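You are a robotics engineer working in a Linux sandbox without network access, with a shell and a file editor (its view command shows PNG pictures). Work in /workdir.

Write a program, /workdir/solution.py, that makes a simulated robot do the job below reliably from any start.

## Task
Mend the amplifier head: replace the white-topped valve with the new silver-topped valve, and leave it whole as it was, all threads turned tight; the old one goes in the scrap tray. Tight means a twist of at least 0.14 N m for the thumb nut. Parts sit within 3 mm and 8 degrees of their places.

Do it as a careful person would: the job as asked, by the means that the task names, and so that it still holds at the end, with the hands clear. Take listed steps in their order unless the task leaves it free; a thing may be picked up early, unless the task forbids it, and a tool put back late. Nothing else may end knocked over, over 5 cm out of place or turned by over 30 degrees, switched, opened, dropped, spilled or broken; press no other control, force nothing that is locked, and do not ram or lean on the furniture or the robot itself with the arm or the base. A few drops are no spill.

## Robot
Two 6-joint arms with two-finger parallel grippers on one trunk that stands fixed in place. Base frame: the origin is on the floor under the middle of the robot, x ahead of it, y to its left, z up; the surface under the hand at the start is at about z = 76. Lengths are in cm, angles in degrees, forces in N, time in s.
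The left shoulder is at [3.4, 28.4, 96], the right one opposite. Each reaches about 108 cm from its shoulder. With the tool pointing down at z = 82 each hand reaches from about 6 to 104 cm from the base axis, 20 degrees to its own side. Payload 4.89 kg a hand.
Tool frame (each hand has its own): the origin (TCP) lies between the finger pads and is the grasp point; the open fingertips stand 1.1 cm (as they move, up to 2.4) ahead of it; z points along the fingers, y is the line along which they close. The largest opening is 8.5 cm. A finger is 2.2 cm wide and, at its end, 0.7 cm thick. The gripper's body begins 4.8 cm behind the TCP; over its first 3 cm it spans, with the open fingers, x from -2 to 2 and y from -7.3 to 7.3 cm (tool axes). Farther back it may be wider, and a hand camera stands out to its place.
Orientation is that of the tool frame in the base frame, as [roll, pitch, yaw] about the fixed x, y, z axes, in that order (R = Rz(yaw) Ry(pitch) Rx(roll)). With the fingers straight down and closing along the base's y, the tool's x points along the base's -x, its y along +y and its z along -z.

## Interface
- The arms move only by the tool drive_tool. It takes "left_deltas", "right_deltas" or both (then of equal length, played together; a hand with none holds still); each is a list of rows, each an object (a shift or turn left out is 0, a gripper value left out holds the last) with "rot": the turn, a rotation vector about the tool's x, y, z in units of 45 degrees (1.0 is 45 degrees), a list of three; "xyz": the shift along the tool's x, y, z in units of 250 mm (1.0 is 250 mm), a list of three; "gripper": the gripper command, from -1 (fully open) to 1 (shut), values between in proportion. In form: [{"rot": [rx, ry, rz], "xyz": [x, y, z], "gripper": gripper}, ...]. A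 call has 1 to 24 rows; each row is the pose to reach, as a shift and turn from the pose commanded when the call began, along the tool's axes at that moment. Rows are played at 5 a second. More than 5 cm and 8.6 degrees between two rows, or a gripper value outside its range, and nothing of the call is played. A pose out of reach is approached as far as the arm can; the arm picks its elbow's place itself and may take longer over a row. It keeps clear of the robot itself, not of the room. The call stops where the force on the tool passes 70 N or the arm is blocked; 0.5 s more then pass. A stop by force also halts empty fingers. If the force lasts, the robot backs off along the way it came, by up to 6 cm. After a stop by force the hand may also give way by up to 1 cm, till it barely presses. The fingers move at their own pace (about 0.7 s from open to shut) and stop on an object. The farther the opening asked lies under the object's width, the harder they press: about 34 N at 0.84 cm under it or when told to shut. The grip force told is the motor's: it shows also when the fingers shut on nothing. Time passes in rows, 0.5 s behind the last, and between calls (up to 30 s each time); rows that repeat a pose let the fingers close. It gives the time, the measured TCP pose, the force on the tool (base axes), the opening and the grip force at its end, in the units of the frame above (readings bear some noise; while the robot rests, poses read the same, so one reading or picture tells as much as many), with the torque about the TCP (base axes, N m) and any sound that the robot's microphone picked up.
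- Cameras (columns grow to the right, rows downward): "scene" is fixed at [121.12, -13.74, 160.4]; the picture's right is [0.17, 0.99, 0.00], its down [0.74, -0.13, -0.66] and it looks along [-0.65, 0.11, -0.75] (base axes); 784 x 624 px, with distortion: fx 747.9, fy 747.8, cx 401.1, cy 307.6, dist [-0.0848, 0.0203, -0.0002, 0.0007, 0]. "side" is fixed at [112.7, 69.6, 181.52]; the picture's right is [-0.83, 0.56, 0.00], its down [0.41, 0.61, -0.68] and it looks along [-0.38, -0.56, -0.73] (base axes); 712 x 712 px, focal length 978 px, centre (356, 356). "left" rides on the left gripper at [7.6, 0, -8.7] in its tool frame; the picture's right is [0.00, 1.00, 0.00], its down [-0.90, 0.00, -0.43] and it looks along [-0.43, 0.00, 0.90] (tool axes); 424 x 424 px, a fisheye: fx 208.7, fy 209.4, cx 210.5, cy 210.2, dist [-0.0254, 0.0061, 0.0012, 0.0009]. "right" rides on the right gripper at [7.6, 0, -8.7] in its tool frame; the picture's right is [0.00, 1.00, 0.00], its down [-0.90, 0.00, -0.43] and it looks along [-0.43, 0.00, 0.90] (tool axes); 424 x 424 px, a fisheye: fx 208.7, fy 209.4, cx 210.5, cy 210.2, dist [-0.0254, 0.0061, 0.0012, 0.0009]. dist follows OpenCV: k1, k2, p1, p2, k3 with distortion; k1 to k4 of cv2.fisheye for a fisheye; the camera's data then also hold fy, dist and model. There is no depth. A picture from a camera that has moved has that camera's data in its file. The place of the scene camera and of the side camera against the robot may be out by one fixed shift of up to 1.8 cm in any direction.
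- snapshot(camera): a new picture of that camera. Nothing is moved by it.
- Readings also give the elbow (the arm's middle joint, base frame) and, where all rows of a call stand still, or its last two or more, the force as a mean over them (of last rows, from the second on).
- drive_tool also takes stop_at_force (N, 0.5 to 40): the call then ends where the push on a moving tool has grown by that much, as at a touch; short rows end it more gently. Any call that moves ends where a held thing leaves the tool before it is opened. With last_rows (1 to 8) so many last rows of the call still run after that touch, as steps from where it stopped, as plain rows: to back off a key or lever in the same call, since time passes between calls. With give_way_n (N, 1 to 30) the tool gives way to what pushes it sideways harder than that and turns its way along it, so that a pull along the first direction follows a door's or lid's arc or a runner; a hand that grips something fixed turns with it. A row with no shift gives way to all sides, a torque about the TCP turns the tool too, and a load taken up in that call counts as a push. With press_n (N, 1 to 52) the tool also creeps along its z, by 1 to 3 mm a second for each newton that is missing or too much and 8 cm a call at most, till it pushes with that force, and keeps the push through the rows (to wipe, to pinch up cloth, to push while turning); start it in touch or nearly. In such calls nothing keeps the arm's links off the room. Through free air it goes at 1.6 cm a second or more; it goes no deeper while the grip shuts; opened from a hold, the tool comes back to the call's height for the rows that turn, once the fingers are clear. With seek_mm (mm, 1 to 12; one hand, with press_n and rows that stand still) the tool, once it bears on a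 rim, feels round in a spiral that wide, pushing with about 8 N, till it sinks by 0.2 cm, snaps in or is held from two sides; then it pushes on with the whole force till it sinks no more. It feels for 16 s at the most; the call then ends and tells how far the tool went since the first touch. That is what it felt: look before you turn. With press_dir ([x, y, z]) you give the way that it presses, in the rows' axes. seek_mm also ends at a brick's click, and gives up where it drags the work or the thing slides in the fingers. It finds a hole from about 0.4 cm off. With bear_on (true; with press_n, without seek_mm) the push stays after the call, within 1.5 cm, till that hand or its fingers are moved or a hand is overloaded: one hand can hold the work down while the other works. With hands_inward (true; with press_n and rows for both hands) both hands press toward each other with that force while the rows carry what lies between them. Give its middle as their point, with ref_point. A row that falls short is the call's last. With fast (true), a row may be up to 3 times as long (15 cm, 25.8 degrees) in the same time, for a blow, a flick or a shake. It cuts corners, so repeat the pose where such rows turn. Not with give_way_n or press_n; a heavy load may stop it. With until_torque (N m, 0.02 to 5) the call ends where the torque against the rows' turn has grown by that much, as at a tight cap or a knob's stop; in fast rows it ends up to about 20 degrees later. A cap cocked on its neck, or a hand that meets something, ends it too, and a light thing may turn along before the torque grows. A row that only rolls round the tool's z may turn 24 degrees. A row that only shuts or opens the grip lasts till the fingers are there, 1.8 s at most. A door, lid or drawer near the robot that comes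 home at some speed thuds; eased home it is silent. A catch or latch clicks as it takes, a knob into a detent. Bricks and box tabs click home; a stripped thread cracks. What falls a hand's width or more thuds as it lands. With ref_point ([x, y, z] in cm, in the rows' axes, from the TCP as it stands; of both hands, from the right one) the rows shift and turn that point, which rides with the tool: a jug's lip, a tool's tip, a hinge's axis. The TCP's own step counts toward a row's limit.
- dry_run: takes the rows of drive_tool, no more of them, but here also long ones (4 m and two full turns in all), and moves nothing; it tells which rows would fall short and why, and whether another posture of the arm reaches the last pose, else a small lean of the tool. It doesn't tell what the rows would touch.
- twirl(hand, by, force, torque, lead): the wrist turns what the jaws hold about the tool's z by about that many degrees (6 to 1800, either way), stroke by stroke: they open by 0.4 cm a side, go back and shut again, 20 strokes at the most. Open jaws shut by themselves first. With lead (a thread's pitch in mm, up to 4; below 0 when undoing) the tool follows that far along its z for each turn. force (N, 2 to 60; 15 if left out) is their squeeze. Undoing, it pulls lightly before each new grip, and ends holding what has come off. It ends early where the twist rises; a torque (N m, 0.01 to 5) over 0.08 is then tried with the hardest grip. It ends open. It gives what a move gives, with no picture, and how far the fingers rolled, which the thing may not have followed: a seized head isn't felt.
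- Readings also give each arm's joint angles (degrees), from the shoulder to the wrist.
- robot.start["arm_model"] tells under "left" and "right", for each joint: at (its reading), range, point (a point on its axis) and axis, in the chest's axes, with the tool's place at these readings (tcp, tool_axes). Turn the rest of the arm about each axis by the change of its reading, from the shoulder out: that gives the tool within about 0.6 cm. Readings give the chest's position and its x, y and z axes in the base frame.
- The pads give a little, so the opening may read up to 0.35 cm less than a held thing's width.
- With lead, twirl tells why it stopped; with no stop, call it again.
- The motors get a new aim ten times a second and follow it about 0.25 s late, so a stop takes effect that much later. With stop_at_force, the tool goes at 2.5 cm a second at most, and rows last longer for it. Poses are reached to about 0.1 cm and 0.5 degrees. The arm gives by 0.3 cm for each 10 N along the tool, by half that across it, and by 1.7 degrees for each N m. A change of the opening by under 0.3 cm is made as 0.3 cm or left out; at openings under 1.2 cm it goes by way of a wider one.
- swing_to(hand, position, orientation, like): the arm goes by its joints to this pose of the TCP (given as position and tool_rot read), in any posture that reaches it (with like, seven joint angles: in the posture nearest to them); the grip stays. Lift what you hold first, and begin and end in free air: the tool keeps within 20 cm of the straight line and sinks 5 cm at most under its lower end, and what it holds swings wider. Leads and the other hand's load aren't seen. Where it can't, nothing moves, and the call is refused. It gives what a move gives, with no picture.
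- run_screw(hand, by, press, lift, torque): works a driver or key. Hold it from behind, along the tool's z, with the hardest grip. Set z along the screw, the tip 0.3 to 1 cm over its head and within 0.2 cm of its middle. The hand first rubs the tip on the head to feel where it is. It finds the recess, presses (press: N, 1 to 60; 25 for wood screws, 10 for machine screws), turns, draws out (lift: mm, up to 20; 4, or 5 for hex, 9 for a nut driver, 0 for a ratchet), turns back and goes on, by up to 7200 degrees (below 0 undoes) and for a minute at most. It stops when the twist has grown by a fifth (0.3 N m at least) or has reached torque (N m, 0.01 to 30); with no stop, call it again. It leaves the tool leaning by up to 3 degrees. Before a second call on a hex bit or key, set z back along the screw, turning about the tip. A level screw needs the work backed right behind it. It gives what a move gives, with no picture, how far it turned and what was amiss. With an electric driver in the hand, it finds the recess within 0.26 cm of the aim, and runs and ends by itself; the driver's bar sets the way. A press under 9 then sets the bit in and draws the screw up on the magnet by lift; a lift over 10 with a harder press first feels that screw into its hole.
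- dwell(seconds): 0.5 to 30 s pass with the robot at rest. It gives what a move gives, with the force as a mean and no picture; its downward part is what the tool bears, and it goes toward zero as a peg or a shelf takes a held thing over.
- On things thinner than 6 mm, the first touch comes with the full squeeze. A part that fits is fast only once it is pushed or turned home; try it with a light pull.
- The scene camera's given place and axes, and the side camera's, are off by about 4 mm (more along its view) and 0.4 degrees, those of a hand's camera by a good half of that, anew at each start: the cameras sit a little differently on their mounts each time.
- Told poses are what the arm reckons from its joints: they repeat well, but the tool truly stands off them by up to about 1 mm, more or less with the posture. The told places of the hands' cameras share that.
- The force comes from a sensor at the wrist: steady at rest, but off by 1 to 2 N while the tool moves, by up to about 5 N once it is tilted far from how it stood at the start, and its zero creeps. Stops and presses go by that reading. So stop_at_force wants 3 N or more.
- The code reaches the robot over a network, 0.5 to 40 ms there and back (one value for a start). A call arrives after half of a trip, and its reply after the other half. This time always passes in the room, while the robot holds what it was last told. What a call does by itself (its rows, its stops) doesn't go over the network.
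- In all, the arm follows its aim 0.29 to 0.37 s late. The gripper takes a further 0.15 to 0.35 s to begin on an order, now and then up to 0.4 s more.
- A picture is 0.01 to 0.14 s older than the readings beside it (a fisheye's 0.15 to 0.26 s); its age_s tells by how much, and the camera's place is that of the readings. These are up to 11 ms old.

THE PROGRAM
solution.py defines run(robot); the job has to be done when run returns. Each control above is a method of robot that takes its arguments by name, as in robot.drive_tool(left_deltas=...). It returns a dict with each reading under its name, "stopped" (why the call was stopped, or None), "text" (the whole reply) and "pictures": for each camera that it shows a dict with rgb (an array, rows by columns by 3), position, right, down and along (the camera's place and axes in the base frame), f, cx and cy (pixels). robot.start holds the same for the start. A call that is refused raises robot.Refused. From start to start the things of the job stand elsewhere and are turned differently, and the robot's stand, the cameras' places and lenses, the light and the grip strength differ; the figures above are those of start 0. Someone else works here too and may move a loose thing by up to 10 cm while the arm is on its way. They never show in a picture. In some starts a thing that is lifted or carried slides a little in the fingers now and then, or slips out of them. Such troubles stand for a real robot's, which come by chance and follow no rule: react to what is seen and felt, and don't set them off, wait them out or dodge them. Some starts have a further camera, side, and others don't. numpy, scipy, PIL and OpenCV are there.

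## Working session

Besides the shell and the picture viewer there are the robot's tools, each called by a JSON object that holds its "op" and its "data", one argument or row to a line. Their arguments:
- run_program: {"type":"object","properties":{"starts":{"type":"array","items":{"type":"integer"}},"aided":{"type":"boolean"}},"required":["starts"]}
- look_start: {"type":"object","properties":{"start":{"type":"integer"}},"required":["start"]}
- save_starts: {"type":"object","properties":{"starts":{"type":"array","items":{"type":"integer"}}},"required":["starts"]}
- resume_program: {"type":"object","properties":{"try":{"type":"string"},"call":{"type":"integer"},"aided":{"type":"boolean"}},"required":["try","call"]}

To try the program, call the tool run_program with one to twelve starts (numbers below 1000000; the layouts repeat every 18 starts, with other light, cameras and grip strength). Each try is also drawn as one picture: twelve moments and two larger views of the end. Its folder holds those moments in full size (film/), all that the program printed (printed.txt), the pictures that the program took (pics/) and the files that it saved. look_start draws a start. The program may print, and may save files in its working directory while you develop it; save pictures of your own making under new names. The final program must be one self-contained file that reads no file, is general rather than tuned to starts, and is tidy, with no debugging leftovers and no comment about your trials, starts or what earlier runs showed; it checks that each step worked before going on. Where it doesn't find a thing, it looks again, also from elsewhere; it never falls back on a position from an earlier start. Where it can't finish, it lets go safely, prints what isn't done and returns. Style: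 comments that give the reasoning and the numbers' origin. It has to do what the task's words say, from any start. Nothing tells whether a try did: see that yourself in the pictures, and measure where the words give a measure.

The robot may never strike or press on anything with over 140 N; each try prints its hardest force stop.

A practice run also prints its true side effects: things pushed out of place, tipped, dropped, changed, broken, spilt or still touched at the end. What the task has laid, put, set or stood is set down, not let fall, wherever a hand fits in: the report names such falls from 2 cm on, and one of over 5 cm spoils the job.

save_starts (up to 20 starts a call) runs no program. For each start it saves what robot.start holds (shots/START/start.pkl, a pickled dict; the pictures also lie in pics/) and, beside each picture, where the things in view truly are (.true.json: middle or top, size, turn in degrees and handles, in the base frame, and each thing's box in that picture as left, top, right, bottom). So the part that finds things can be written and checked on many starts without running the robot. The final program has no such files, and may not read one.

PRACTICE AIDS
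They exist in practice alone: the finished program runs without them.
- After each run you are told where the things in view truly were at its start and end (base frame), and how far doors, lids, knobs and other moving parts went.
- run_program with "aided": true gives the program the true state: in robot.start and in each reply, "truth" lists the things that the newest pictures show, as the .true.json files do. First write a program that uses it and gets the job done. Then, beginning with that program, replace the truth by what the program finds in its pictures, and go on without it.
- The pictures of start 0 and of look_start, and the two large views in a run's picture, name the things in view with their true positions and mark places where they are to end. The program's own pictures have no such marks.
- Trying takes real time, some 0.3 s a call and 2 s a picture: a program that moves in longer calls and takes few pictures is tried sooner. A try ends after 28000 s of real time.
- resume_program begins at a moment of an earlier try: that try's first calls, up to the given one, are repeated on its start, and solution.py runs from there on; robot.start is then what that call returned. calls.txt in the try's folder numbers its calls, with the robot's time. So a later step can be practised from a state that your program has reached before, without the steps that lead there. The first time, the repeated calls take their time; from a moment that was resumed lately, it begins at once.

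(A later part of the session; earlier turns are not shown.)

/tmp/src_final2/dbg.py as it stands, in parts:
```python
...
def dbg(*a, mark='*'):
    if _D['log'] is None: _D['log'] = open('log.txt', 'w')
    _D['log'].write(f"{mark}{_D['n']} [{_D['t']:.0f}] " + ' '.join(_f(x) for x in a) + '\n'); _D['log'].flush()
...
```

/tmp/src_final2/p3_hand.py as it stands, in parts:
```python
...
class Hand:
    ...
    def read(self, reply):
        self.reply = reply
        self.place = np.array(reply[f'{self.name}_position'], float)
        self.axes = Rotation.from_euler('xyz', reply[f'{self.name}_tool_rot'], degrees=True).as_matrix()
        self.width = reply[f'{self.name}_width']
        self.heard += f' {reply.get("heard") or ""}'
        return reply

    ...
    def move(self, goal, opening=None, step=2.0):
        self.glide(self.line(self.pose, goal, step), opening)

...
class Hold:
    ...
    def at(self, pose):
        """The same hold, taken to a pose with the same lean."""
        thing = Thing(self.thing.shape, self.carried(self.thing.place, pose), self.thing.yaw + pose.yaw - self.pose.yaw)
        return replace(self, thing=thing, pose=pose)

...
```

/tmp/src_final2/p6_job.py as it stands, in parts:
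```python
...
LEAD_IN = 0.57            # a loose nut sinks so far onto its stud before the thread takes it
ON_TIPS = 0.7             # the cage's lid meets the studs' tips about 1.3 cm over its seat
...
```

```bash
cd /workdir && for d in runs/061_* runs/063_*; do echo "== $d"; grep -B3 "press_n=29" $d/log.txt | grep -v "^--" | grep -E "seek|press_n=29|stop_at" | sed -E 's/gf=[0-9.]+ //; s/o=None //' | cut -c1-260; done
```

```text
== runs/061_start132
!296 [662] l 4x [63.63 -2.3  88.42] 90 -0 err [-0.11  0.22 -0.88] w=2.8 f=[0.1, 0.7, 1.1] m=0.01 press_n=10 seek_mm=5 the left tool went since the first touch=(-0.09 0.20 -0.87) stopped in row 4 (left hand)=it sank and bears again, or is held from two sides; t
*296 [662] valve seek [-0.07  0.13  0.13]
!297 [665] l 10x [63.52 -2.08 87.54] 90 -0 err [-0.02  0.05 -0.12] w=2.8 f=[-7.2, 5.3, 27.1] m=0.03 press_n=29.00 heard=snap 
== runs/061_start133
 293 [605] l 24x [63.35 -2.2  86.91] -90 0 err [0.06 0.09 0.63] w=2.75 f=[1.1, 1.0, 0.3] m=0.01 stop_at_force=4.00 stopped in row 22 (left hand)=the force on the tool changed by as much as was asked; the commanded pose now lies on the row's line, as far along 
!294 [608] l 10x [63.41 -2.11 87.54] -90 -0 err [ 0.07  0.   -0.15] w=2.75 f=[-2.5, 6.8, 29.1] m=-0.04 press_n=29.00 heard=snap 
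== runs/061_start134
 310 [697] l 24x [78.58 -7.3  86.91] -90 0 err [-0.02 -0.08  0.59] w=2.76 f=[-1.7, 0.4, 1.2] m=0.01 stop_at_force=4.00 stopped in row 22 (left hand)=the force on the tool changed by as much as was asked; the commanded pose now lies on the row's line, as far al
!311 [700] l 10x [78.56 -7.38 87.5 ] -90 -0 err [-0.04  0.03 -0.11] w=2.76 f=[-7.1, 0.6, 27.5] m=-0.03 press_n=29.00 heard=snap 
== runs/061_start135
 288 [629] l 24x [78.4  -7.35 86.91] 90 0 err [0.03 0.13 0.58] w=2.83 f=[0.2, 1.8, 1.0] m=-0.01 stop_at_force=4.00 stopped in row 23 (left hand)=the force on the tool changed by as much as was asked; the commanded pose now lies on the row's line, as far along 
!289 [632] l 10x [78.43 -7.22 87.49] 90 -0 err [ 0.03  0.03 -0.14] w=2.83 f=[-3.0, 8.2, 29.9] m=-0.02 press_n=29.00 heard=snap 
== runs/061_start136
 289 [597] l 24x [78.54  2.89 86.91] 90 0 err [-0.03  0.08  0.9 ] w=2.76 f=[-0.2, 0.4, 1.1] m=0.01 stop_at_force=4.00 stopped in row 20 (left hand)=the force on the tool changed by as much as was asked; the commanded pose now lies on the row's line, as far alo
!290 [599] l 10x [78.51  2.97 87.81] 90 0 err [ 0.01  0.02 -0.14] w=2.76 f=[-6.3, 4.9, 27.9] m=0.0 press_n=29.00 heard=snap 
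== runs/061_start137
 297 [638] l 24x [83.37 -6.76 86.84] 90 16 err [ 0.11 -0.03  0.82] w=2.77 f=[0.9, -2.1, 1.7] m=0.01 stop_at_force=4.00 stopped in row 22 (left hand)=the force on the tool changed by as much as was asked; the commanded pose now lies on the row's line, as far al
!298 [641] l 10x [83.48 -6.79 87.66] 90 16 err [ 0.01 -0.02 -0.13] w=2.77 f=[-2.0, -3.0, 28.6] m=0.02 press_n=29.00 heard=snap 
== runs/061_start138
!273 [565] l 4x [68.36  7.77 88.45] 90 -0 err [ 0.04  0.06 -0.86] w=2.76 f=[0.1, -0.2, 1.5] m=0.0 press_n=10 seek_mm=5 the left tool went since the first touch=(0.10 0.06 -0.86) stopped in row 4 (left hand)=it sank and bears again, or is held from two sides; t
*273 [565] valve seek [0.03 0.06 0.18]
!274 [567] l 10x [68.4   7.83 87.59] 90 -0 err [ 0.1  -0.01 -0.1 ] w=2.76 f=[-4.4, 3.3, 28.7] m=-0.01 press_n=29.00 heard=snap 
== runs/061_start139
 270 [585] l 24x [68.47  2.77 86.91] 90 0 err [-0.01  0.02  0.62] w=2.8 f=[-0.8, 0.1, 0.8] m=0.0 stop_at_force=4.00 stopped in row 23 (left hand)=the force on the tool changed by as much as was asked; the commanded pose now lies on the row's line, as far along
!271 [588] l 10x [68.46  2.79 87.53] 90 -0 err [ 0.03  0.04 -0.18] w=2.8 f=[-7.3, 6.1, 29.2] m=0.05 press_n=29.00 heard=snap 
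== runs/061_start140
 287 [619] l 24x [83.55 -2.   86.89] 90 8 err [0.03 0.04 0.63] w=2.77 f=[-0.1, -0.1, 0.8] m=0.01 stop_at_force=4.00 stopped in row 24 (left hand)=the force on the tool changed by as much as was asked; the commanded pose now lies on the row's line, as far along
!288 [621] l 10x [83.58 -1.96 87.52] 90 8 err [-0.03  0.04 -0.11] w=2.77 f=[-7.1, 4.6, 27.7] m=-0.02 press_n=29.00 heard=snap 
== runs/061_start141
!389 [860] l 4x [73.38 -7.41 88.78] 90 -0 err [ 0.02  0.13 -0.87] w=2.73 f=[0.0, -0.2, 1.7] m=-0.01 press_n=10 seek_mm=5 the left tool went since the first touch=(0.02 0.16 -0.87) stopped in row 4 (left hand)=it sank and bears again, or is held from two sides;
*389 [860] valve seek [-0.01  0.14  0.5 ]
!390 [862] l 10x [73.4  -7.28 87.91] 90 -0 err [ 0.05  0.1  -0.13] w=2.73 f=[-3.4, 5.0, 29.3] m=0.0 press_n=29.00 heard=snap 
== runs/061_start142
 287 [624] l 24x [73.34 -7.24 86.91] 90 0 err [ 0.1  -0.    0.67] w=2.75 f=[1.7, 0.1, 0.2] m=-0.01 stop_at_force=4.00 stopped in row 22 (left hand)=the force on the tool changed by as much as was asked; the commanded pose now lies on the row's line, as far alo
!288 [627] l 10x [73.44 -7.24 87.58] 90 -0 err [ 0.05  0.03 -0.12] w=2.75 f=[-1.7, 3.6, 28.6] m=0.01 press_n=29.00 heard=snap 
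== runs/061_start143
!270 [569] l 4x [63.63 -7.31 88.4 ] 90 0 err [-0.14  0.32 -0.85] w=2.75 f=[-0.7, 0.5, 1.4] m=0.04 press_n=10 seek_mm=5 the left tool went since the first touch=(-0.15 0.35 -0.87) stopped in row 4 (left hand)=it sank and bears again, or is held from two sides; 
*270 [569] valve seek [-0.09  0.29  0.14]
!271 [571] l 10x [63.49 -6.99 87.55] 90 -0 err [ 0.    0.03 -0.14] w=2.75 f=[-5.7, 5.0, 27.5] m=-0.01 press_n=29.00 heard=snap 
== runs/063_start144
!292 [630] l 4x [73.58 -2.16 88.39] 89 -0 err [-0.01  0.12 -0.86] w=2.8 f=[0.2, 0.6, 1.3] m=0.0 press_n=10 seek_mm=5 the left tool went since the first touch=(-0.02 0.12 -0.86) stopped in row 4 (left hand)=it sank and bears again, or is held from two sides; th
*292 [630] valve seek [0.04 0.1  0.12]
!293 [633] l 10x [73.57 -2.04 87.53] 89 -0 err [-0.06  0.02 -0.16] w=2.8 f=[-8.4, 4.7, 28.6] m=0.0 press_n=29.00 heard=snap 
== runs/063_start145
 270 [608] l 24x [83.4   2.85 86.91] -90 0 err [ 0.05 -0.03  0.63] w=2.81 f=[0.3, 0.1, 0.4] m=0.04 stop_at_force=4.00 stopped in row 23 (left hand)=the force on the tool changed by as much as was asked; the commanded pose now lies on the row's line, as far alo
!271 [610] l 10x [83.45  2.82 87.54] -91 0 err [ 0.05  0.03 -0.14] w=2.81 f=[-1.7, 2.3, 27.5] m=0.03 press_n=29.00 heard=snap 
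== runs/063_start146
 269 [588] l 24x [78.47 -7.31 86.91] -90 0 err [-0.01  0.04  0.6 ] w=2.85 f=[0.2, 0.9, 0.1] m=0.0 stop_at_force=4.00 stopped in row 23 (left hand)=the force on the tool changed by as much as was asked; the commanded pose now lies on the row's line, as far alon
!270 [591] l 10x [78.46 -7.27 87.51] -90 -0 err [ 0.05 -0.04 -0.12] w=2.85 f=[-1.3, 1.5, 28.9] m=0.0 press_n=29.00 heard=snap 
== runs/063_start147
!272 [599] l 4x [68.56 -7.19 88.37] 90 0 err [-0.06  0.34 -0.86] w=2.83 f=[-0.5, 0.3, 1.6] m=0.0 press_n=10 seek_mm=5 the left tool went since the first touch=(-0.08 0.34 -0.87) stopped in row 4 (left hand)=it sank and bears again, or is held from two sides; t
*272 [599] valve seek [0.01 0.39 0.1 ]
!273 [602] l 10x [68.5  -6.85 87.51] 90 -0 err [-0.01  0.   -0.15] w=2.83 f=[-6.0, 4.8, 28.6] m=-0.02 press_n=29.00 heard=snap 
== runs/063_start148
 288 [638] l 24x [53.39 -2.07 86.91] 90 0 err [-0.01 -0.04  0.67] w=2.8 f=[0.0, 0.3, 0.4] m=0.02 stop_at_force=4.00 stopped in row 23 (left hand)=the force on the tool changed by as much as was asked; the commanded pose now lies on the row's line, as far along
!289 [640] l 10x [53.38 -2.11 87.58] 90 -0 err [ 0.11  0.02 -0.13] w=2.8 f=[-2.4, 5.6, 28.4] m=-0.04 press_n=29.00 heard=snap 
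== runs/063_start149
 256 [659] l 4x [73.54 -2.19 88.01] 90 -0 err [-0.13  0.02 -0.53] w=2.79 f=[3.4, -0.7, 7.6] m=0.02 press_n=10 seek_mm=5 the left tool went since the first touch=(-0.14 0.00 0.00) 
*256 [659] valve seek [-0.15  0.13  0.07]
!257 [661] l 10x [73.41 -2.17 87.48] 89 1 err [ 0.1   0.09 -0.13] w=2.79 f=[2.3, 3.6, 27.8] m=0.04 press_n=29.00 heard=snap 
== runs/063_start150
!270 [568] l 4x [63.59 -2.16 88.39] 90 0 err [-0.19  0.14 -0.85] w=2.79 f=[0.2, -0.3, 2.4] m=0.01 press_n=10 seek_mm=5 the left tool went since the first touch=(-0.20 0.14 -0.86) stopped in row 4 (left hand)=it sank and bears again, or is held from two sides; 
*270 [568] valve seek [-0.15  0.14  0.13]
!271 [571] l 10x [63.4  -2.02 87.54] 90 -0 err [ 0.08  0.03 -0.14] w=2.79 f=[-2.2, 2.0, 28.9] m=0.04 press_n=29.00 heard=snap 
== runs/063_start151
 269 [570] l 24x [63.39 -2.2  86.91] -90 0 err [0.01 0.   0.67] w=2.84 f=[0.4, 1.2, 1.5] m=0.01 stop_at_force=4.00 stopped in row 22 (left hand)=the force on the tool changed by as much as was asked; the commanded pose now lies on the row's line, as far along 
!270 [573] l 10x [63.4  -2.2  87.58] -90 0 err [ 0.13  0.03 -0.16] w=2.8 f=[-2.0, 4.8, 28.8] m=-0.04 press_n=29.00 heard=snap 
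== runs/063_start152
 270 [591] l 24x [78.45 -7.14 86.91] 90 0 err [-0.04  0.03  0.65] w=2.84 f=[-1.5, 0.2, 0.1] m=0.0 stop_at_force=4.00 stopped in row 22 (left hand)=the force on the tool changed by as much as was asked; the commanded pose now lies on the row's line, as far alon
!271 [594] l 10x [78.41 -7.11 87.56] 90 0 err [ 0.06 -0.04 -0.15] w=2.81 f=[-4.8, 2.4, 28.5] m=0.02 press_n=29.00 heard=snap 
== runs/063_start153
 288 [639] l 24x [78.39 -7.21 86.91] 90 0 err [0.06 0.02 0.69] w=2.84 f=[0.4, 0.5, 0.7] m=-0.01 stop_at_force=4.00 stopped in row 23 (left hand)=the force on the tool changed by as much as was asked; the commanded pose now lies on the row's line, as far along 
!289 [642] l 10x [78.45 -7.19 87.6 ] 90 0 err [ 0.05 -0.03 -0.11] w=2.84 f=[-1.7, 1.7, 29.3] m=-0.01 press_n=29.00 heard=snap 
== runs/063_start154
 288 [601] l 24x [78.43  2.77 86.91] -90 0 err [ 0.04 -0.01  0.68] w=2.76 f=[1.0, 1.5, 1.6] m=0.05 stop_at_force=4.00 stopped in row 22 (left hand)=the force on the tool changed by as much as was asked; the commanded pose now lies on the row's line, as far alo
!289 [604] l 10x [78.47  2.76 87.59] -90 0 err [ 0.05  0.08 -0.14] w=2.76 f=[-1.7, 5.9, 28.0] m=0.0 press_n=29.00 heard=snap 
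== runs/063_start159
!288 [616] l 4x [73.48 -7.16 88.28] -90 0 err [ 0.19 -0.09 -0.71] w=2.84 f=[-1.4, -0.1, 0.5] m=-0.01 press_n=10 seek_mm=5 the left tool went since the first touch=(0.18 -0.07 0.03) stopped in row 4 (left hand)=it sank and bears again, or is held from two sides
*288 [616] valve seek [ 0.24 -0.19  0.16]
!289 [619] l 10x [73.67 -7.25 87.57] -90 1 err [-0.14 -0.05 -0.13] w=2.84 f=[-9.9, 2.9, 28.7] m=-0.02 press_n=29.00 heard=snap 
```

```bash
cd /workdir && cat > solution.py <<'E'
import numpy as np
from scipy.spatial.transform import Rotation
def show(tag, r):
    print(tag, {k: v for k, v in r.items() if k not in ('text', 'truth', 'pictures', 'arm_model') and not k.startswith(('right', 'chest')) and 'joint' not in k and 'elbow' not in k})
    print('    ', [(t['name'][:8], t['centre'], t.get('tilt')) for t in r.get('truth', []) if t['name'].startswith('silver')])
def run(robot):
    show('start', robot.start)
    show('snap', robot.snapshot(camera='scene'))
    def press(n, k, **o):
        r = robot.last
        R = Rotation.from_euler('xyz', r['left_tool_rot'], degrees=True).as_matrix()
        robot.last = robot.drive_tool(left_deltas=[{'xyz': [0, 0, 0]}] * k, press_n=n, press_dir=(-R[2]).tolist(), **o)
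        show(f'press {n} {o}', robot.last); show('snap', robot.snapshot(camera='scene'))
    robot.last = robot.start
    press(10, 4, seek_mm=5)
    press(29, 10)
E
```

```text
(no output)
```

{"op": "resume_program", "data": {
  "try": "066_start167",
  "call": 269,
  "aided": true
}}

```text
start 167: the program ran to its end; ended at 603 s after 5 calls; force stops 0; side effects: va valve1 is still touched; picture: runs/069_start167/film.png
truly, at the start (base frame, cm): valve cage middle [73.5, 0.0, 85.0], turned -90.0 degrees; silver-topped valve middle [73.5, 2.2, 84.2], turned -90.0 degrees; silver-topped valve middle [74.0, 32.5, 77.5], turned -36.0 degrees; thumb nut middle [73.5, 5.4, 89.5], turned -90.0 degrees; thumb nut middle [73.5, -5.4, 89.5], turned -90.0 degrees; white-topped valve middle [73.5, -2.2, 84.2], turned -90.0 degrees; scrap top [66.3, -24.6, 76.4], turned -115.0 degrees; scrap tray middle [66.3, -24.6, 77.4], turned -115.0 degrees; valve holder middle [74.0, 23.5, 77.0], turned -90.0 degrees; amp head middle [72.8, 0.0, 83.1], turned -90.0 degrees
truly, at the end (base frame, cm): valve cage middle [84.5, -13.5, 80.0], turned -120.0 degrees; silver-topped valve middle [73.5, 2.2, 84.2], turned -90.0 degrees; silver-topped valve middle [73.7, -2.0, 84.3], turned -38.0 degrees; thumb nut middle [74.8, 10.1, 86.7], turned -23.0 degrees; thumb nut middle [74.7, -10.2, 85.7], turned -158.0 degrees; white-topped valve middle [65.5, -24.7, 77.9], turned 157.0 degrees; scrap top [66.3, -24.6, 76.4], turned -115.0 degrees; amp head middle [72.8, 0.0, 83.1], turned -90.0 degrees; sanding block middle [92.0, -3.0, 77.3], turned -20.0 degrees; scrap tray middle [66.3, -24.6, 77.4], turned -115.0 degrees; valve holder middle [74.0,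 23.5, 77.0], turned -90.0 degrees; cross screwdriver middle [90.0, -26.0, 77.5], turned -82.0 degrees; rosewood blank middle [102.0, 10.0, 76.3], turned -87.0 degrees; flat screwdriver middle [95.5, -26.0, 77.5], turned -86.0 degrees; brass control plate middle [106.0, -10.0, 76.1], turned -70.0 degrees; brass slide middle [113.0, -3.0, 79.0], turned -90.0 degrees
start {'stopped': "stopped in row 19 (left hand): the force on the tool changed by as much as was asked; the commanded pose now lies on the row's line, as far along as the tool got", 'time_s': 582.4, 'left_position': [73.52, -2.05, 87.96], 'left_tool_rot': [179.8, 0.3, -90.2], 'left_contact_force': [0.1, 1.0, -0.9], 'left_moment': [0.14, 0.06, 0.01], 'left_width': 2.79, 'left_grasp_force': 35.7, 'stopped in row 19 (left hand)': "the force on the tool changed by as much as was asked; the commanded pose now lies on the row's line, as far along as the tool got"}
     [('silver-t', [73.5, 2.2, 84.2], 0), ('silver-t', [73.5, -2.3, 84.8], 1)]
snap {'stopped': None, 'taken': ''}
     [('silver-t', [73.5, 2.2, 84.2], 0), ('silver-t', [73.5, -2.3, 84.8], 1)]
press 10 {'seek_mm': 5} {'stopped': None, 'time_s': 599.9, 'left_position': [73.78, -1.65, 87.48], 'left_tool_rot': [178.5, -1.1, -90.1], 'left_contact_force': [-14.9, -3.6, 6.6], 'left_mean force': [-0.89, 0.51, 6.51], 'left_moment': [-0.28, 0.68, -0.06], 'left_width': 2.79, 'left_grasp_force': 36.3, 'the left tool went since the first touch': [0.26, 0.43, -0.01]}
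     [('silver-t', [73.5, 2.2, 84.2], 0), ('silver-t', [73.7, -2.0, 84.3], 4)]
snap {'stopped': None, 'taken': ''}
     [('silver-t', [73.5, 2.2, 84.2], 0), ('silver-t', [73.7, -2.0, 84.3], 4)]
press 29 {} {'stopped': None, 'time_s': 602.6, 'left_position': [73.83, -1.66, 87.43], 'left_tool_rot': [178.8, -1.0, -90.1], 'left_contact_force': [-18.0, -3.6, 28.6], 'left_mean force': [-17.73, -3.27, 25.39], 'left_moment': [-0.01, 0.8, -0.07], 'left_width': 2.85, 'left_grasp_force': 35.8}
     [('silver-t', [73.5, 2.2, 84.2], 0), ('silver-t', [73.7, -2.0, 84.3], 5)]
snap {'stopped': None, 'taken': ''}
     [('silver-t', [73.5, 2.2, 84.2], 0), ('silver-t', [73.7, -2.0, 84.3], 5)]
```

{"op": "resume_program", "data": {
  "try": "066_start155",
  "call": 269,
  "aided": true
}}

```text
start 155: the program ran to its end; ended at 635 s after 5 calls; force stops 0; side effects: va valve1 is still touched; picture: runs/070_start155/film.png
truly, at the start (base frame, cm): valve cage middle [83.5, -5.0, 85.0], turned -90.0 degrees; silver-topped valve middle [83.5, -2.8, 84.2], turned -90.0 degrees; silver-topped valve middle [75.3, 17.6, 77.5], turned -165.0 degrees; thumb nut middle [83.5, 0.4, 89.5], turned -90.0 degrees; thumb nut middle [83.5, -10.4, 89.5], turned -90.0 degrees; white-topped valve middle [83.5, -7.2, 84.2], turned -90.0 degrees; scrap top [88.7, -31.6, 76.4], turned -81.0 degrees
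truly, at the end (base frame, cm): valve cage middle [71.0, -7.5, 80.0], turned -90.0 degrees; silver-topped valve middle [83.5, -2.8, 84.2], turned -90.0 degrees; silver-topped valve middle [83.4, -7.2, 84.2], turned -15.0 degrees; thumb nut middle [84.8, 5.1, 86.7], turned -34.0 degrees; thumb nut middle [84.8, -15.1, 85.7], turned -22.0 degrees; white-topped valve middle [87.8, -32.9, 77.9], turned -177.0 degrees; scrap top [88.7, -31.6, 76.4], turned -81.0 degrees; amp head middle [82.8, -5.0, 83.1], turned -90.0 degrees; sanding block middle [102.0, -8.0, 77.3], turned -20.0 degrees; valve holder middle [84.0, 18.5, 77.0], turned -90.0 degrees; scrap tray middle [88.7, -31.6, 77.4], turned -81.0 degrees; cross screwdriver middle [100.0, -31.0, 77.5], turned -82.0 degrees; rosewood blank middle [112.0, 5.0, 76.3], turned -87.0 degrees; flat screwdriver middle [105.5, -31.0, 77.5], turned -86.0 degrees; brass control plate middle [116.0, -15.0, 76.1], turned -70.0 degrees; brass slide middle [123.0, -8.0, 79.0], turned -90.0 degrees
start {'stopped': "stopped in row 19 (left hand): the force on the tool changed by as much as was asked; the commanded pose now lies on the row's line, as far along as the tool got", 'time_s': 615.1, 'left_position': [83.53, -6.66, 87.91], 'left_tool_rot': [179.9, -16.1, -90.1], 'left_contact_force': [0.6, 0.2, 0.8], 'left_moment': [0.02, 0.09, -0.01], 'left_width': 2.72, 'left_grasp_force': 42.3, 'stopped in row 19 (left hand)': "the force on the tool changed by as much as was asked; the commanded pose now lies on the row's line, as far along as the tool got"}
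     [('silver-t', [83.5, -2.8, 84.2], 0), ('silver-t', [83.5, -7.2, 84.3], 0)]
snap {'stopped': None, 'taken': ''}
     [('silver-t', [83.5, -2.8, 84.2], 0), ('silver-t', [83.5, -7.2, 84.3], 0)]
press 10 {'seek_mm': 5} {'stopped': None, 'time_s': 632.4, 'left_position': [83.2, -6.52, 87.89], 'left_tool_rot': [-178.3, -17.0, -91.3], 'left_contact_force': [12.6, -7.6, 5.9], 'left_mean force': [0.68, -0.01, 7.49], 'left_moment': [-0.4, -0.53, 0.01], 'left_width': 2.72, 'left_grasp_force': 41.9, 'the left tool went since the first touch': [-0.33, 0.12, 0.0]}
     [('silver-t', [83.5, -2.8, 84.2], 0), ('silver-t', [83.3, -7.1, 84.3], 2)]
snap {'stopped': None, 'taken': ''}
     [('silver-t', [83.5, -2.8, 84.2], 0), ('silver-t', [83.3, -7.1, 84.3], 2)]
press 29 {} {'stopped': None, 'time_s': 635.1, 'left_position': [83.28, -6.56, 87.77], 'left_tool_rot': [-178.4, -17.2, -91.3], 'left_contact_force': [13.6, -9.2, 28.5], 'left_mean force': [13.42, -8.8, 24.13], 'left_moment': [-0.27, -0.15, 0.0], 'left_width': 2.72, 'left_grasp_force': 41.6, 'heard': 'snap'}
     [('silver-t', [83.5, -2.8, 84.2], 0), ('silver-t', [83.4, -7.2, 84.2], 2)]
snap {'stopped': None, 'taken': ''}
     [('silver-t', [83.5, -2.8, 84.2], 0), ('silver-t', [83.4, -7.2, 84.2], 2)]
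```

```bash
cd /workdir && cp /tmp/final2.py solution.py && grep -h "seek_mm" runs/06[13]_*/log.txt runs/05*/log.txt 2>/dev/null | sed -E 's/gf=[0-9.]+ //; s/o=None //; s/the (left|right) tool went since the first touch/went/' | grep -v "w=2.[6-9]" | cut -c1-230 | head -60; grep -n "seek" src/p*.py
```

```text
!345 [762] l 4x [63.62  5.34 92.71] -90 -0 err [-0.09 -0.05 -0.58] w=2.16 f=[-0.1, 0.1, 0.8] m=0.0 press_n=6 seek_mm=4 went=(-0.11 -0.07 -0.58) stopped in row 4 (left hand)=it sank and bears again, or is held from two sides; the c
!313 [653] l 4x [63.43 -0.07 89.77] 90 -0 err [ 0.11 -0.03 -1.26] w=5.56 f=[0.1, -0.8, 1.0] m=0.02 press_n=10 seek_mm=5 went=(0.13 -0.02 -0.25) stopped in row 4 (left hand)=it sank and bears again, or is held from two sides; the c
!389 [911] r 4x [ 78.52 -10.27  92.7 ] -90 -0 err [-0.02 -0.14 -0.6 ] w=2.16 f=[0.3, -1.7, 1.3] m=-0.02 press_n=6 seek_mm=4 went=(-0.01 -0.16 -0.59) stopped in row 4 (right hand)=it sank and bears again, or is held from two sides;
!391 [874] r 4x [78.5  -0.6  92.65] 90 -0 err [ 0.01  0.18 -0.57] w=2.04 f=[1.1, 0.2, 0.1] m=0.01 press_n=6 seek_mm=4 went=(0.03 0.18 -0.59) stopped in row 4 (right hand)=it sank and bears again, or is held from two sides; the com
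!412 [960] r 4x [ 83.6  -10.55  92.52] 90 -0 err [-0.08  0.06 -0.46] w=2.04 f=[0.7, 0.0, 1.2] m=-0.03 press_n=6 seek_mm=4 went=(0.00 0.07 -0.02) stopped in row 4 (right hand)=it sank and bears again, or is held from two sides; the
!293 [604] l 4x [68.39  9.98 89.94] -90 0 err [ 0.04  0.11 -1.18] w=5.56 f=[-0.9, -0.3, 1.8] m=-0.01 press_n=10 seek_mm=5 went=(0.03 0.12 -1.21) stopped in row 4 (left hand)=it sank and bears again, or is held from two sides; the 
!375 [840] r 4x [68.61  4.65 92.67] 90 0 err [-0.07 -0.09 -0.6 ] w=2.16 f=[0.7, -0.5, 2.0] m=-0.02 press_n=6 seek_mm=4 went=(-0.09 -0.11 -0.59) stopped in row 4 (right hand)=it sank and bears again, or is held from two sides; the 
!319 [684] l 4x [68.56 10.35 92.66] -90 -0 err [-0.11  0.01 -0.52] w=2.16 f=[0.0, 0.3, 0.6] m=0.02 press_n=6 seek_mm=4 went=(-0.01 -0.01 -0.01) stopped in row 4 (left hand)=it sank and bears again, or is held from two sides; the c
!410 [906] l 4x [73.44 -5.24 89.61] -90 0 err [ 0.09 -0.06 -0.02] w=5.61 f=[-0.4, -0.3, 0.9] m=-0.01 press_n=10 seek_mm=5 went=(0.10 -0.08 -0.01) stopped in row 4 (left hand)=it sank and bears again, or is held from two sides; the
!370 [819] l 4x [73.34 -4.68 89.88] 89 16 err [ 0.12  0.   -1.29] w=5.56 f=[1.0, 0.3, 0.9] m=0.01 press_n=10 seek_mm=5 went=(0.11 -0.02 -1.28) stopped in row 4 (left hand)=it sank and bears again, or is held from two sides; the co
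!413 [916] l 4x [73.44  0.31 92.56] -90 -0 err [ 0.06 -0.05 -0.5 ] w=2.04 f=[-0.1, 0.7, 0.8] m=-0.03 press_n=6 seek_mm=4 went=(0.01 -0.01 -0.01) stopped in row 4 (left hand)=it sank and bears again, or is held from two sides; the 
!466 [1101] r 4x [ 73.71 -10.38  92.69] -90 0 err [-0.22 -0.12 -0.59] w=2.16 f=[-0.1, -0.4, 1.1] m=0.02 press_n=6 seek_mm=4 went=(-0.22 -0.12 -0.59) stopped in row 4 (right hand)=it sank and bears again, or is held from two sides;
!290 [608] l 4x [63.6  -5.08 89.85] 90 -0 err [-0.11  0.06 -1.16] w=5.57 f=[-0.7, 1.1, 1.2] m=0.03 press_n=10 seek_mm=5 went=(-0.10 0.03 -1.14) stopped in row 4 (left hand)=it sank and bears again, or is held from two sides; the c
!333 [700] l 4x [63.66  0.33 92.65] -90 -0 err [-0.17 -0.07 -0.57] w=2.05 f=[-0.6, -0.2, 1.3] m=0.04 press_n=6 seek_mm=4 went=(-0.16 -0.06 -0.60) stopped in row 4 (left hand)=it sank and bears again, or is held from two sides; the
!386 [876] r 4x [ 63.3  -10.43  92.71] -90 -0 err [ 0.18 -0.1  -0.58] w=2.11 f=[-0.2, 0.6, 1.0] m=0.01 press_n=6 seek_mm=4 went=(0.17 -0.10 -0.59) stopped in row 4 (right hand)=it sank and bears again, or is held from two sides; t
 342 [748] l 4x [73.55  5.46 92.56] -90 0 err [-0.06  0.08 -0.57] w=2.04 f=[6.9, -4.0, -2.3] m=0.01 press_n=6 seek_mm=4 went=(-0.02 0.02 -0.08) 
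!371 [898] r 4x [83.62 -0.46 92.68] 90 -0 err [-0.13  0.08 -0.59] w=2.2 f=[-0.1, 0.2, 3.6] m=0.02 press_n=6 seek_mm=4 went=(-0.11 0.10 -0.58) stopped in row 4 (right hand)=it sank and bears again, or is held from two sides; the co
!308 [683] l 4x [53.4   0.08 89.66] 90 -0 err [ 0.14 -0.01 -1.12] w=5.57 f=[-0.4, -0.8, 0.0] m=0.0 press_n=10 seek_mm=5 went=(0.15 -0.02 -0.26) stopped in row 4 (left hand)=it sank and bears again, or is held from two sides; the c
 391 [942] r 4x [53.55 -5.53 92.64] 90 -0 err [-0.09 -0.02 -0.65] w=2.16 f=[-7.4, -6.0, 6.2] m=-0.07 press_n=6 seek_mm=4 went=(0.01 -0.01 -0.10) 
 332 [711] l 4x [63.55  5.39 92.51] -90 -0 err [-0.06  0.05 -0.57] w=2.04 f=[9.0, -6.2, 8.1] m=0.0 press_n=6 seek_mm=4 went=(-0.03 0.02 -0.10) 
!289 [614] l 4x [63.47 -0.02 90.24] 90 -0 err [ 0.13 -0.03 -1.16] w=5.6 f=[-0.4, 0.1, 0.5] m=-0.02 press_n=10 seek_mm=5 went=(0.14 -0.07 -0.28) stopped in row 4 (left hand)=it sank and bears again, or is held from two sides; the c
!387 [878] r 4x [63.6  -5.41 92.73] 90 0 err [-0.14  0.06 -0.63] w=2.04 f=[0.1, -0.6, 1.1] m=0.0 press_n=6 seek_mm=4 went=(-0.16 0.04 -0.59) stopped in row 4 (right hand)=it sank and bears again, or is held from two sides; the com
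!372 [861] r 4x [ 78.51 -10.48  92.68] -90 -0 err [-0.06 -0.13 -0.57] w=2.15 f=[-0.2, -0.6, 1.5] m=0.02 press_n=6 seek_mm=4 went=(-0.07 -0.14 -0.58) stopped in row 4 (right hand)=it sank and bears again, or is held from two sides;
 407 [982] r 4x [ 78.56 -10.47  92.65] -90 0 err [-0.07  0.21 -0.65] w=2.05 f=[-0.3, -0.4, 5.7] m=0.02 press_n=6 seek_mm=4 went=(-0.02 0.23 -0.13) 
!308 [644] l 4x [78.4   4.88 89.99] -90 0 err [ 0.05  0.18 -1.51] w=5.56 f=[0.7, 2.1, -1.6] m=0.02 press_n=10 seek_mm=5 went=(0.00 0.09 -0.27) stopped in row 4 (left hand)=it sank and bears again, or is held from two sides; the co
!391 [882] r 4x [78.64 -0.35 92.76] 90 0 err [-0.14  0.05 -0.6 ] w=2.04 f=[-0.9, 1.0, 0.6] m=0.03 press_n=6 seek_mm=4 went=(-0.14 0.05 -0.59) stopped in row 4 (right hand)=it sank and bears again, or is held from two sides; the co
!402 [916] r 4x [ 73.54 -10.54  92.59] -90 0 err [-0.03 -0.02 -0.46] w=2.15 f=[1.8, -0.8, 0.9] m=-0.02 press_n=6 seek_mm=4 went=(-0.02 -0.01 -0.01) stopped in row 4 (right hand)=it sank and bears again, or is held from two sides; 
!127 [889] l 4x [68.43 10.34 92.64] 0 0 err [ 0.09  0.1  -1.09] w=2.05 f=[-0.8, -1.1, 0.2] m=0.02 press_n=6 seek_mm=4 went=(0.11 0.09 0.01) stopped in row 4 (left hand)=it sank and bears again, or is held from two sides; the comma
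!101 [830] l 4x [63.61  0.38 92.62] -135 0 err [-0.04  0.08 -0.51] w=2.03 f=[0.3, -0.2, 0.0] m=0.02 press_n=6 seek_mm=4 went=(-0.03 0.09 -0.51) stopped in row 4 (left hand)=it sank and bears again, or is held from two sides; the c
src/p6_job.py:117:            hand.press(6, seek_mm=4)
src/p6_job.py:118:            dbg('nut seek', hand.place - on_tip.place) #dbg
src/p6_job.py:171:                hand.press(10, seek_mm=5)
src/p6_job.py:172:                dbg('cage seek', hand.place - seat.place) #dbg
src/p6_job.py:256:                hand.press(10, seek_mm=5)
src/p6_job.py:257:                dbg('valve seek', hand.place - seat.place) #dbg
```

```bash
cd /workdir && sed -n 108,125p src/p6_job.py; echo ...; sed -n 162,178p src/p6_job.py; echo ...; sed -n 246,272p src/p6_job.py; grep -n -A4 "def press" src/p3_hand.py
```

```text
        self.bring(f'{hand.name} nut', lambda hold: self.in_place_of(hold, on_tip) if hold.hand is hand else [],
                   self.screw_down, [0])

    def screw_down(self, hold, on_tip):
        hand = hold.hand
        hand.true_up()
        hand.feel(on_tip.shifted(-UP * 1.2), step=0.15)
        dbg('nut touch', hand.place - on_tip.place) #dbg
        if hand.place[2] > on_tip.place[2] - LEAD_IN + 0.2:
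            hand.press(6, seek_mm=4)
            dbg('nut seek', hand.place - on_tip.place) #dbg
        if hand.place[2] < on_tip.place[2] - LEAD_IN - 0.4:      # it has dropped right down to the cage
            self.set_aside(replace(hold, thing=replace(hold.thing, shape=NUT_UPSIDE_DOWN)))
            raise Again('the nut is upside down, and the thread does not take it')
        self.grip_nut_at(hand, STUD_TOP - LEAD_IN)
        hand.twirl(280, torque=TIGHT)
        if hand.width < hold.width:
            raise Lost('the nut has not stayed on its stud')
...
                   prepare=self.keep_valves_home)

    def seat_cage(self, hold, seat):
        hand = hold.hand
        if not hand.feel(seat.shifted(UP * 3.0), step=0.5):
            hand.true_up()
            hand.feel(seat.shifted(-UP * 2.0), step=0.15)
            dbg('cage touch', hand.place - seat.place) #dbg
            if hand.place[2] > seat.place[2] + ON_TIPS:
                hand.press(10, seek_mm=5)
                dbg('cage seek', hand.place - seat.place) #dbg
        if hand.place[2] > seat.place[2] + ON_TIPS:
            self.set_aside(hold)
            raise Again('the cage does not go down over the valves and the studs')
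        hand.release(hold.opening)
        self.things['cage'] = self.cage_seat(hand)
        dbg_truth('cage', self.things['cage'], hand) #dbg
...

    def push_home(self, hold, seat):
        hand = hold.hand
        hand.move(seat.shifted(UP * 3.0))
        hand.true_up()
        snaps = hand.heard.count('snap')
        hand.feel(seat.shifted(-UP * 0.8), step=0.15)
        dbg('valve touch', hand.place - seat.place) #dbg
        for _ in range(2):
            if hand.place[2] > seat.place[2] + 0.5:  # its pins are on the socket's rim
                hand.press(10, seek_mm=5)
                dbg('valve seek', hand.place - seat.place) #dbg
            hand.press(HOME, [hand.pose] * 10)
            dbg('valve pushed', hand.place - seat.place, hand.heard.strip()) #dbg
            if hand.heard.count('snap') > snaps:
                break
        else:
            self.set_aside(hold)
            raise Again('the valve does not snap in')
        hand.move(hand.pose.shifted(UP * 0.05))
        hand.release(hold.opening)
        self.things[hold.name] = self.socket_of(hold.name, hand)
        dbg_truth('new valve', self.things[hold.name], hand) #dbg

    def valve_popped(self):
        """A valve pops as it leaves its seat, and snaps as it goes home."""
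        return sum(hand.heard.count('pop') - hand.heard.count('snap') for hand in self.hands) > 0
213:    def press(self, force, poses=None, **options):
214-        """Push straight down with a force, standing still or through poses."""
215-        return self.play(poses or [self.pose] * 4, press_n=force, press_dir=(-UP @ self.aim[1]).tolist(), **options)
216-
217-    def open(self, opening):
```

```bash
cd /workdir && python3 - <<'E'
p='src/p3_hand.py'; s=open(p).read()
s=s.replace('''    def open(self, opening):
''','''    def seek(self, level, force, radius_mm):
        """If the held thing keeps the tool over a level, push it down, and if need be feel round for its hole."""
        if self.place[2] > level:
            self.press(force)                        # a mere rub in the hole's mouth can pass for a touch
        if self.place[2] > level:
            middle = self.pose
            if not self.press(force, seek_mm=radius_mm):     # a spiral that runs out ends to one side, under strain
                self.move(middle.at(self.place[2]))

    def open(self, opening):
''',1); open(p,'w').write(s)
p='src/p6_job.py'; s=open(p).read()
def rep(a,b):
    global s
    assert s.count(a)==1,a
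    s=s.replace(a,b)
rep('''        if hand.place[2] > on_tip.place[2] - LEAD_IN + 0.2:
            hand.press(6, seek_mm=4)
            dbg('nut seek', hand.place - on_tip.place) #dbg
''','''        hand.seek(on_tip.place[2] - LEAD_IN + 0.2, 6, 4)
        dbg('nut seek', hand.place - on_tip.place) #dbg
''')
rep('''            if hand.place[2] > seat.place[2] + ON_TIPS:
                hand.press(10, seek_mm=5)
                dbg('cage seek', hand.place - seat.place) #dbg
''','''            hand.seek(seat.place[2] + ON_TIPS, 10, 5)
            dbg('cage seek', hand.place - seat.place) #dbg
''')
rep('''        for _ in range(2):
            if hand.place[2] > seat.place[2] + 0.5:  # its pins are on the socket's rim
                hand.press(10, seek_mm=5)
                dbg('valve seek', hand.place - seat.place) #dbg
''','''        # On the socket's rim its pins hold it 1 cm too high; it may sit up to half of that off in the fingers.
        for on_rim in (0.75, 0.5):
            hand.seek(seat.place[2] + on_rim, 10, 5)
            dbg('valve seek', hand.place - seat.place) #dbg
''')
open(p,'w').write(s)
E
dev/build.sh dev
```

```text
1765 solution.py
```

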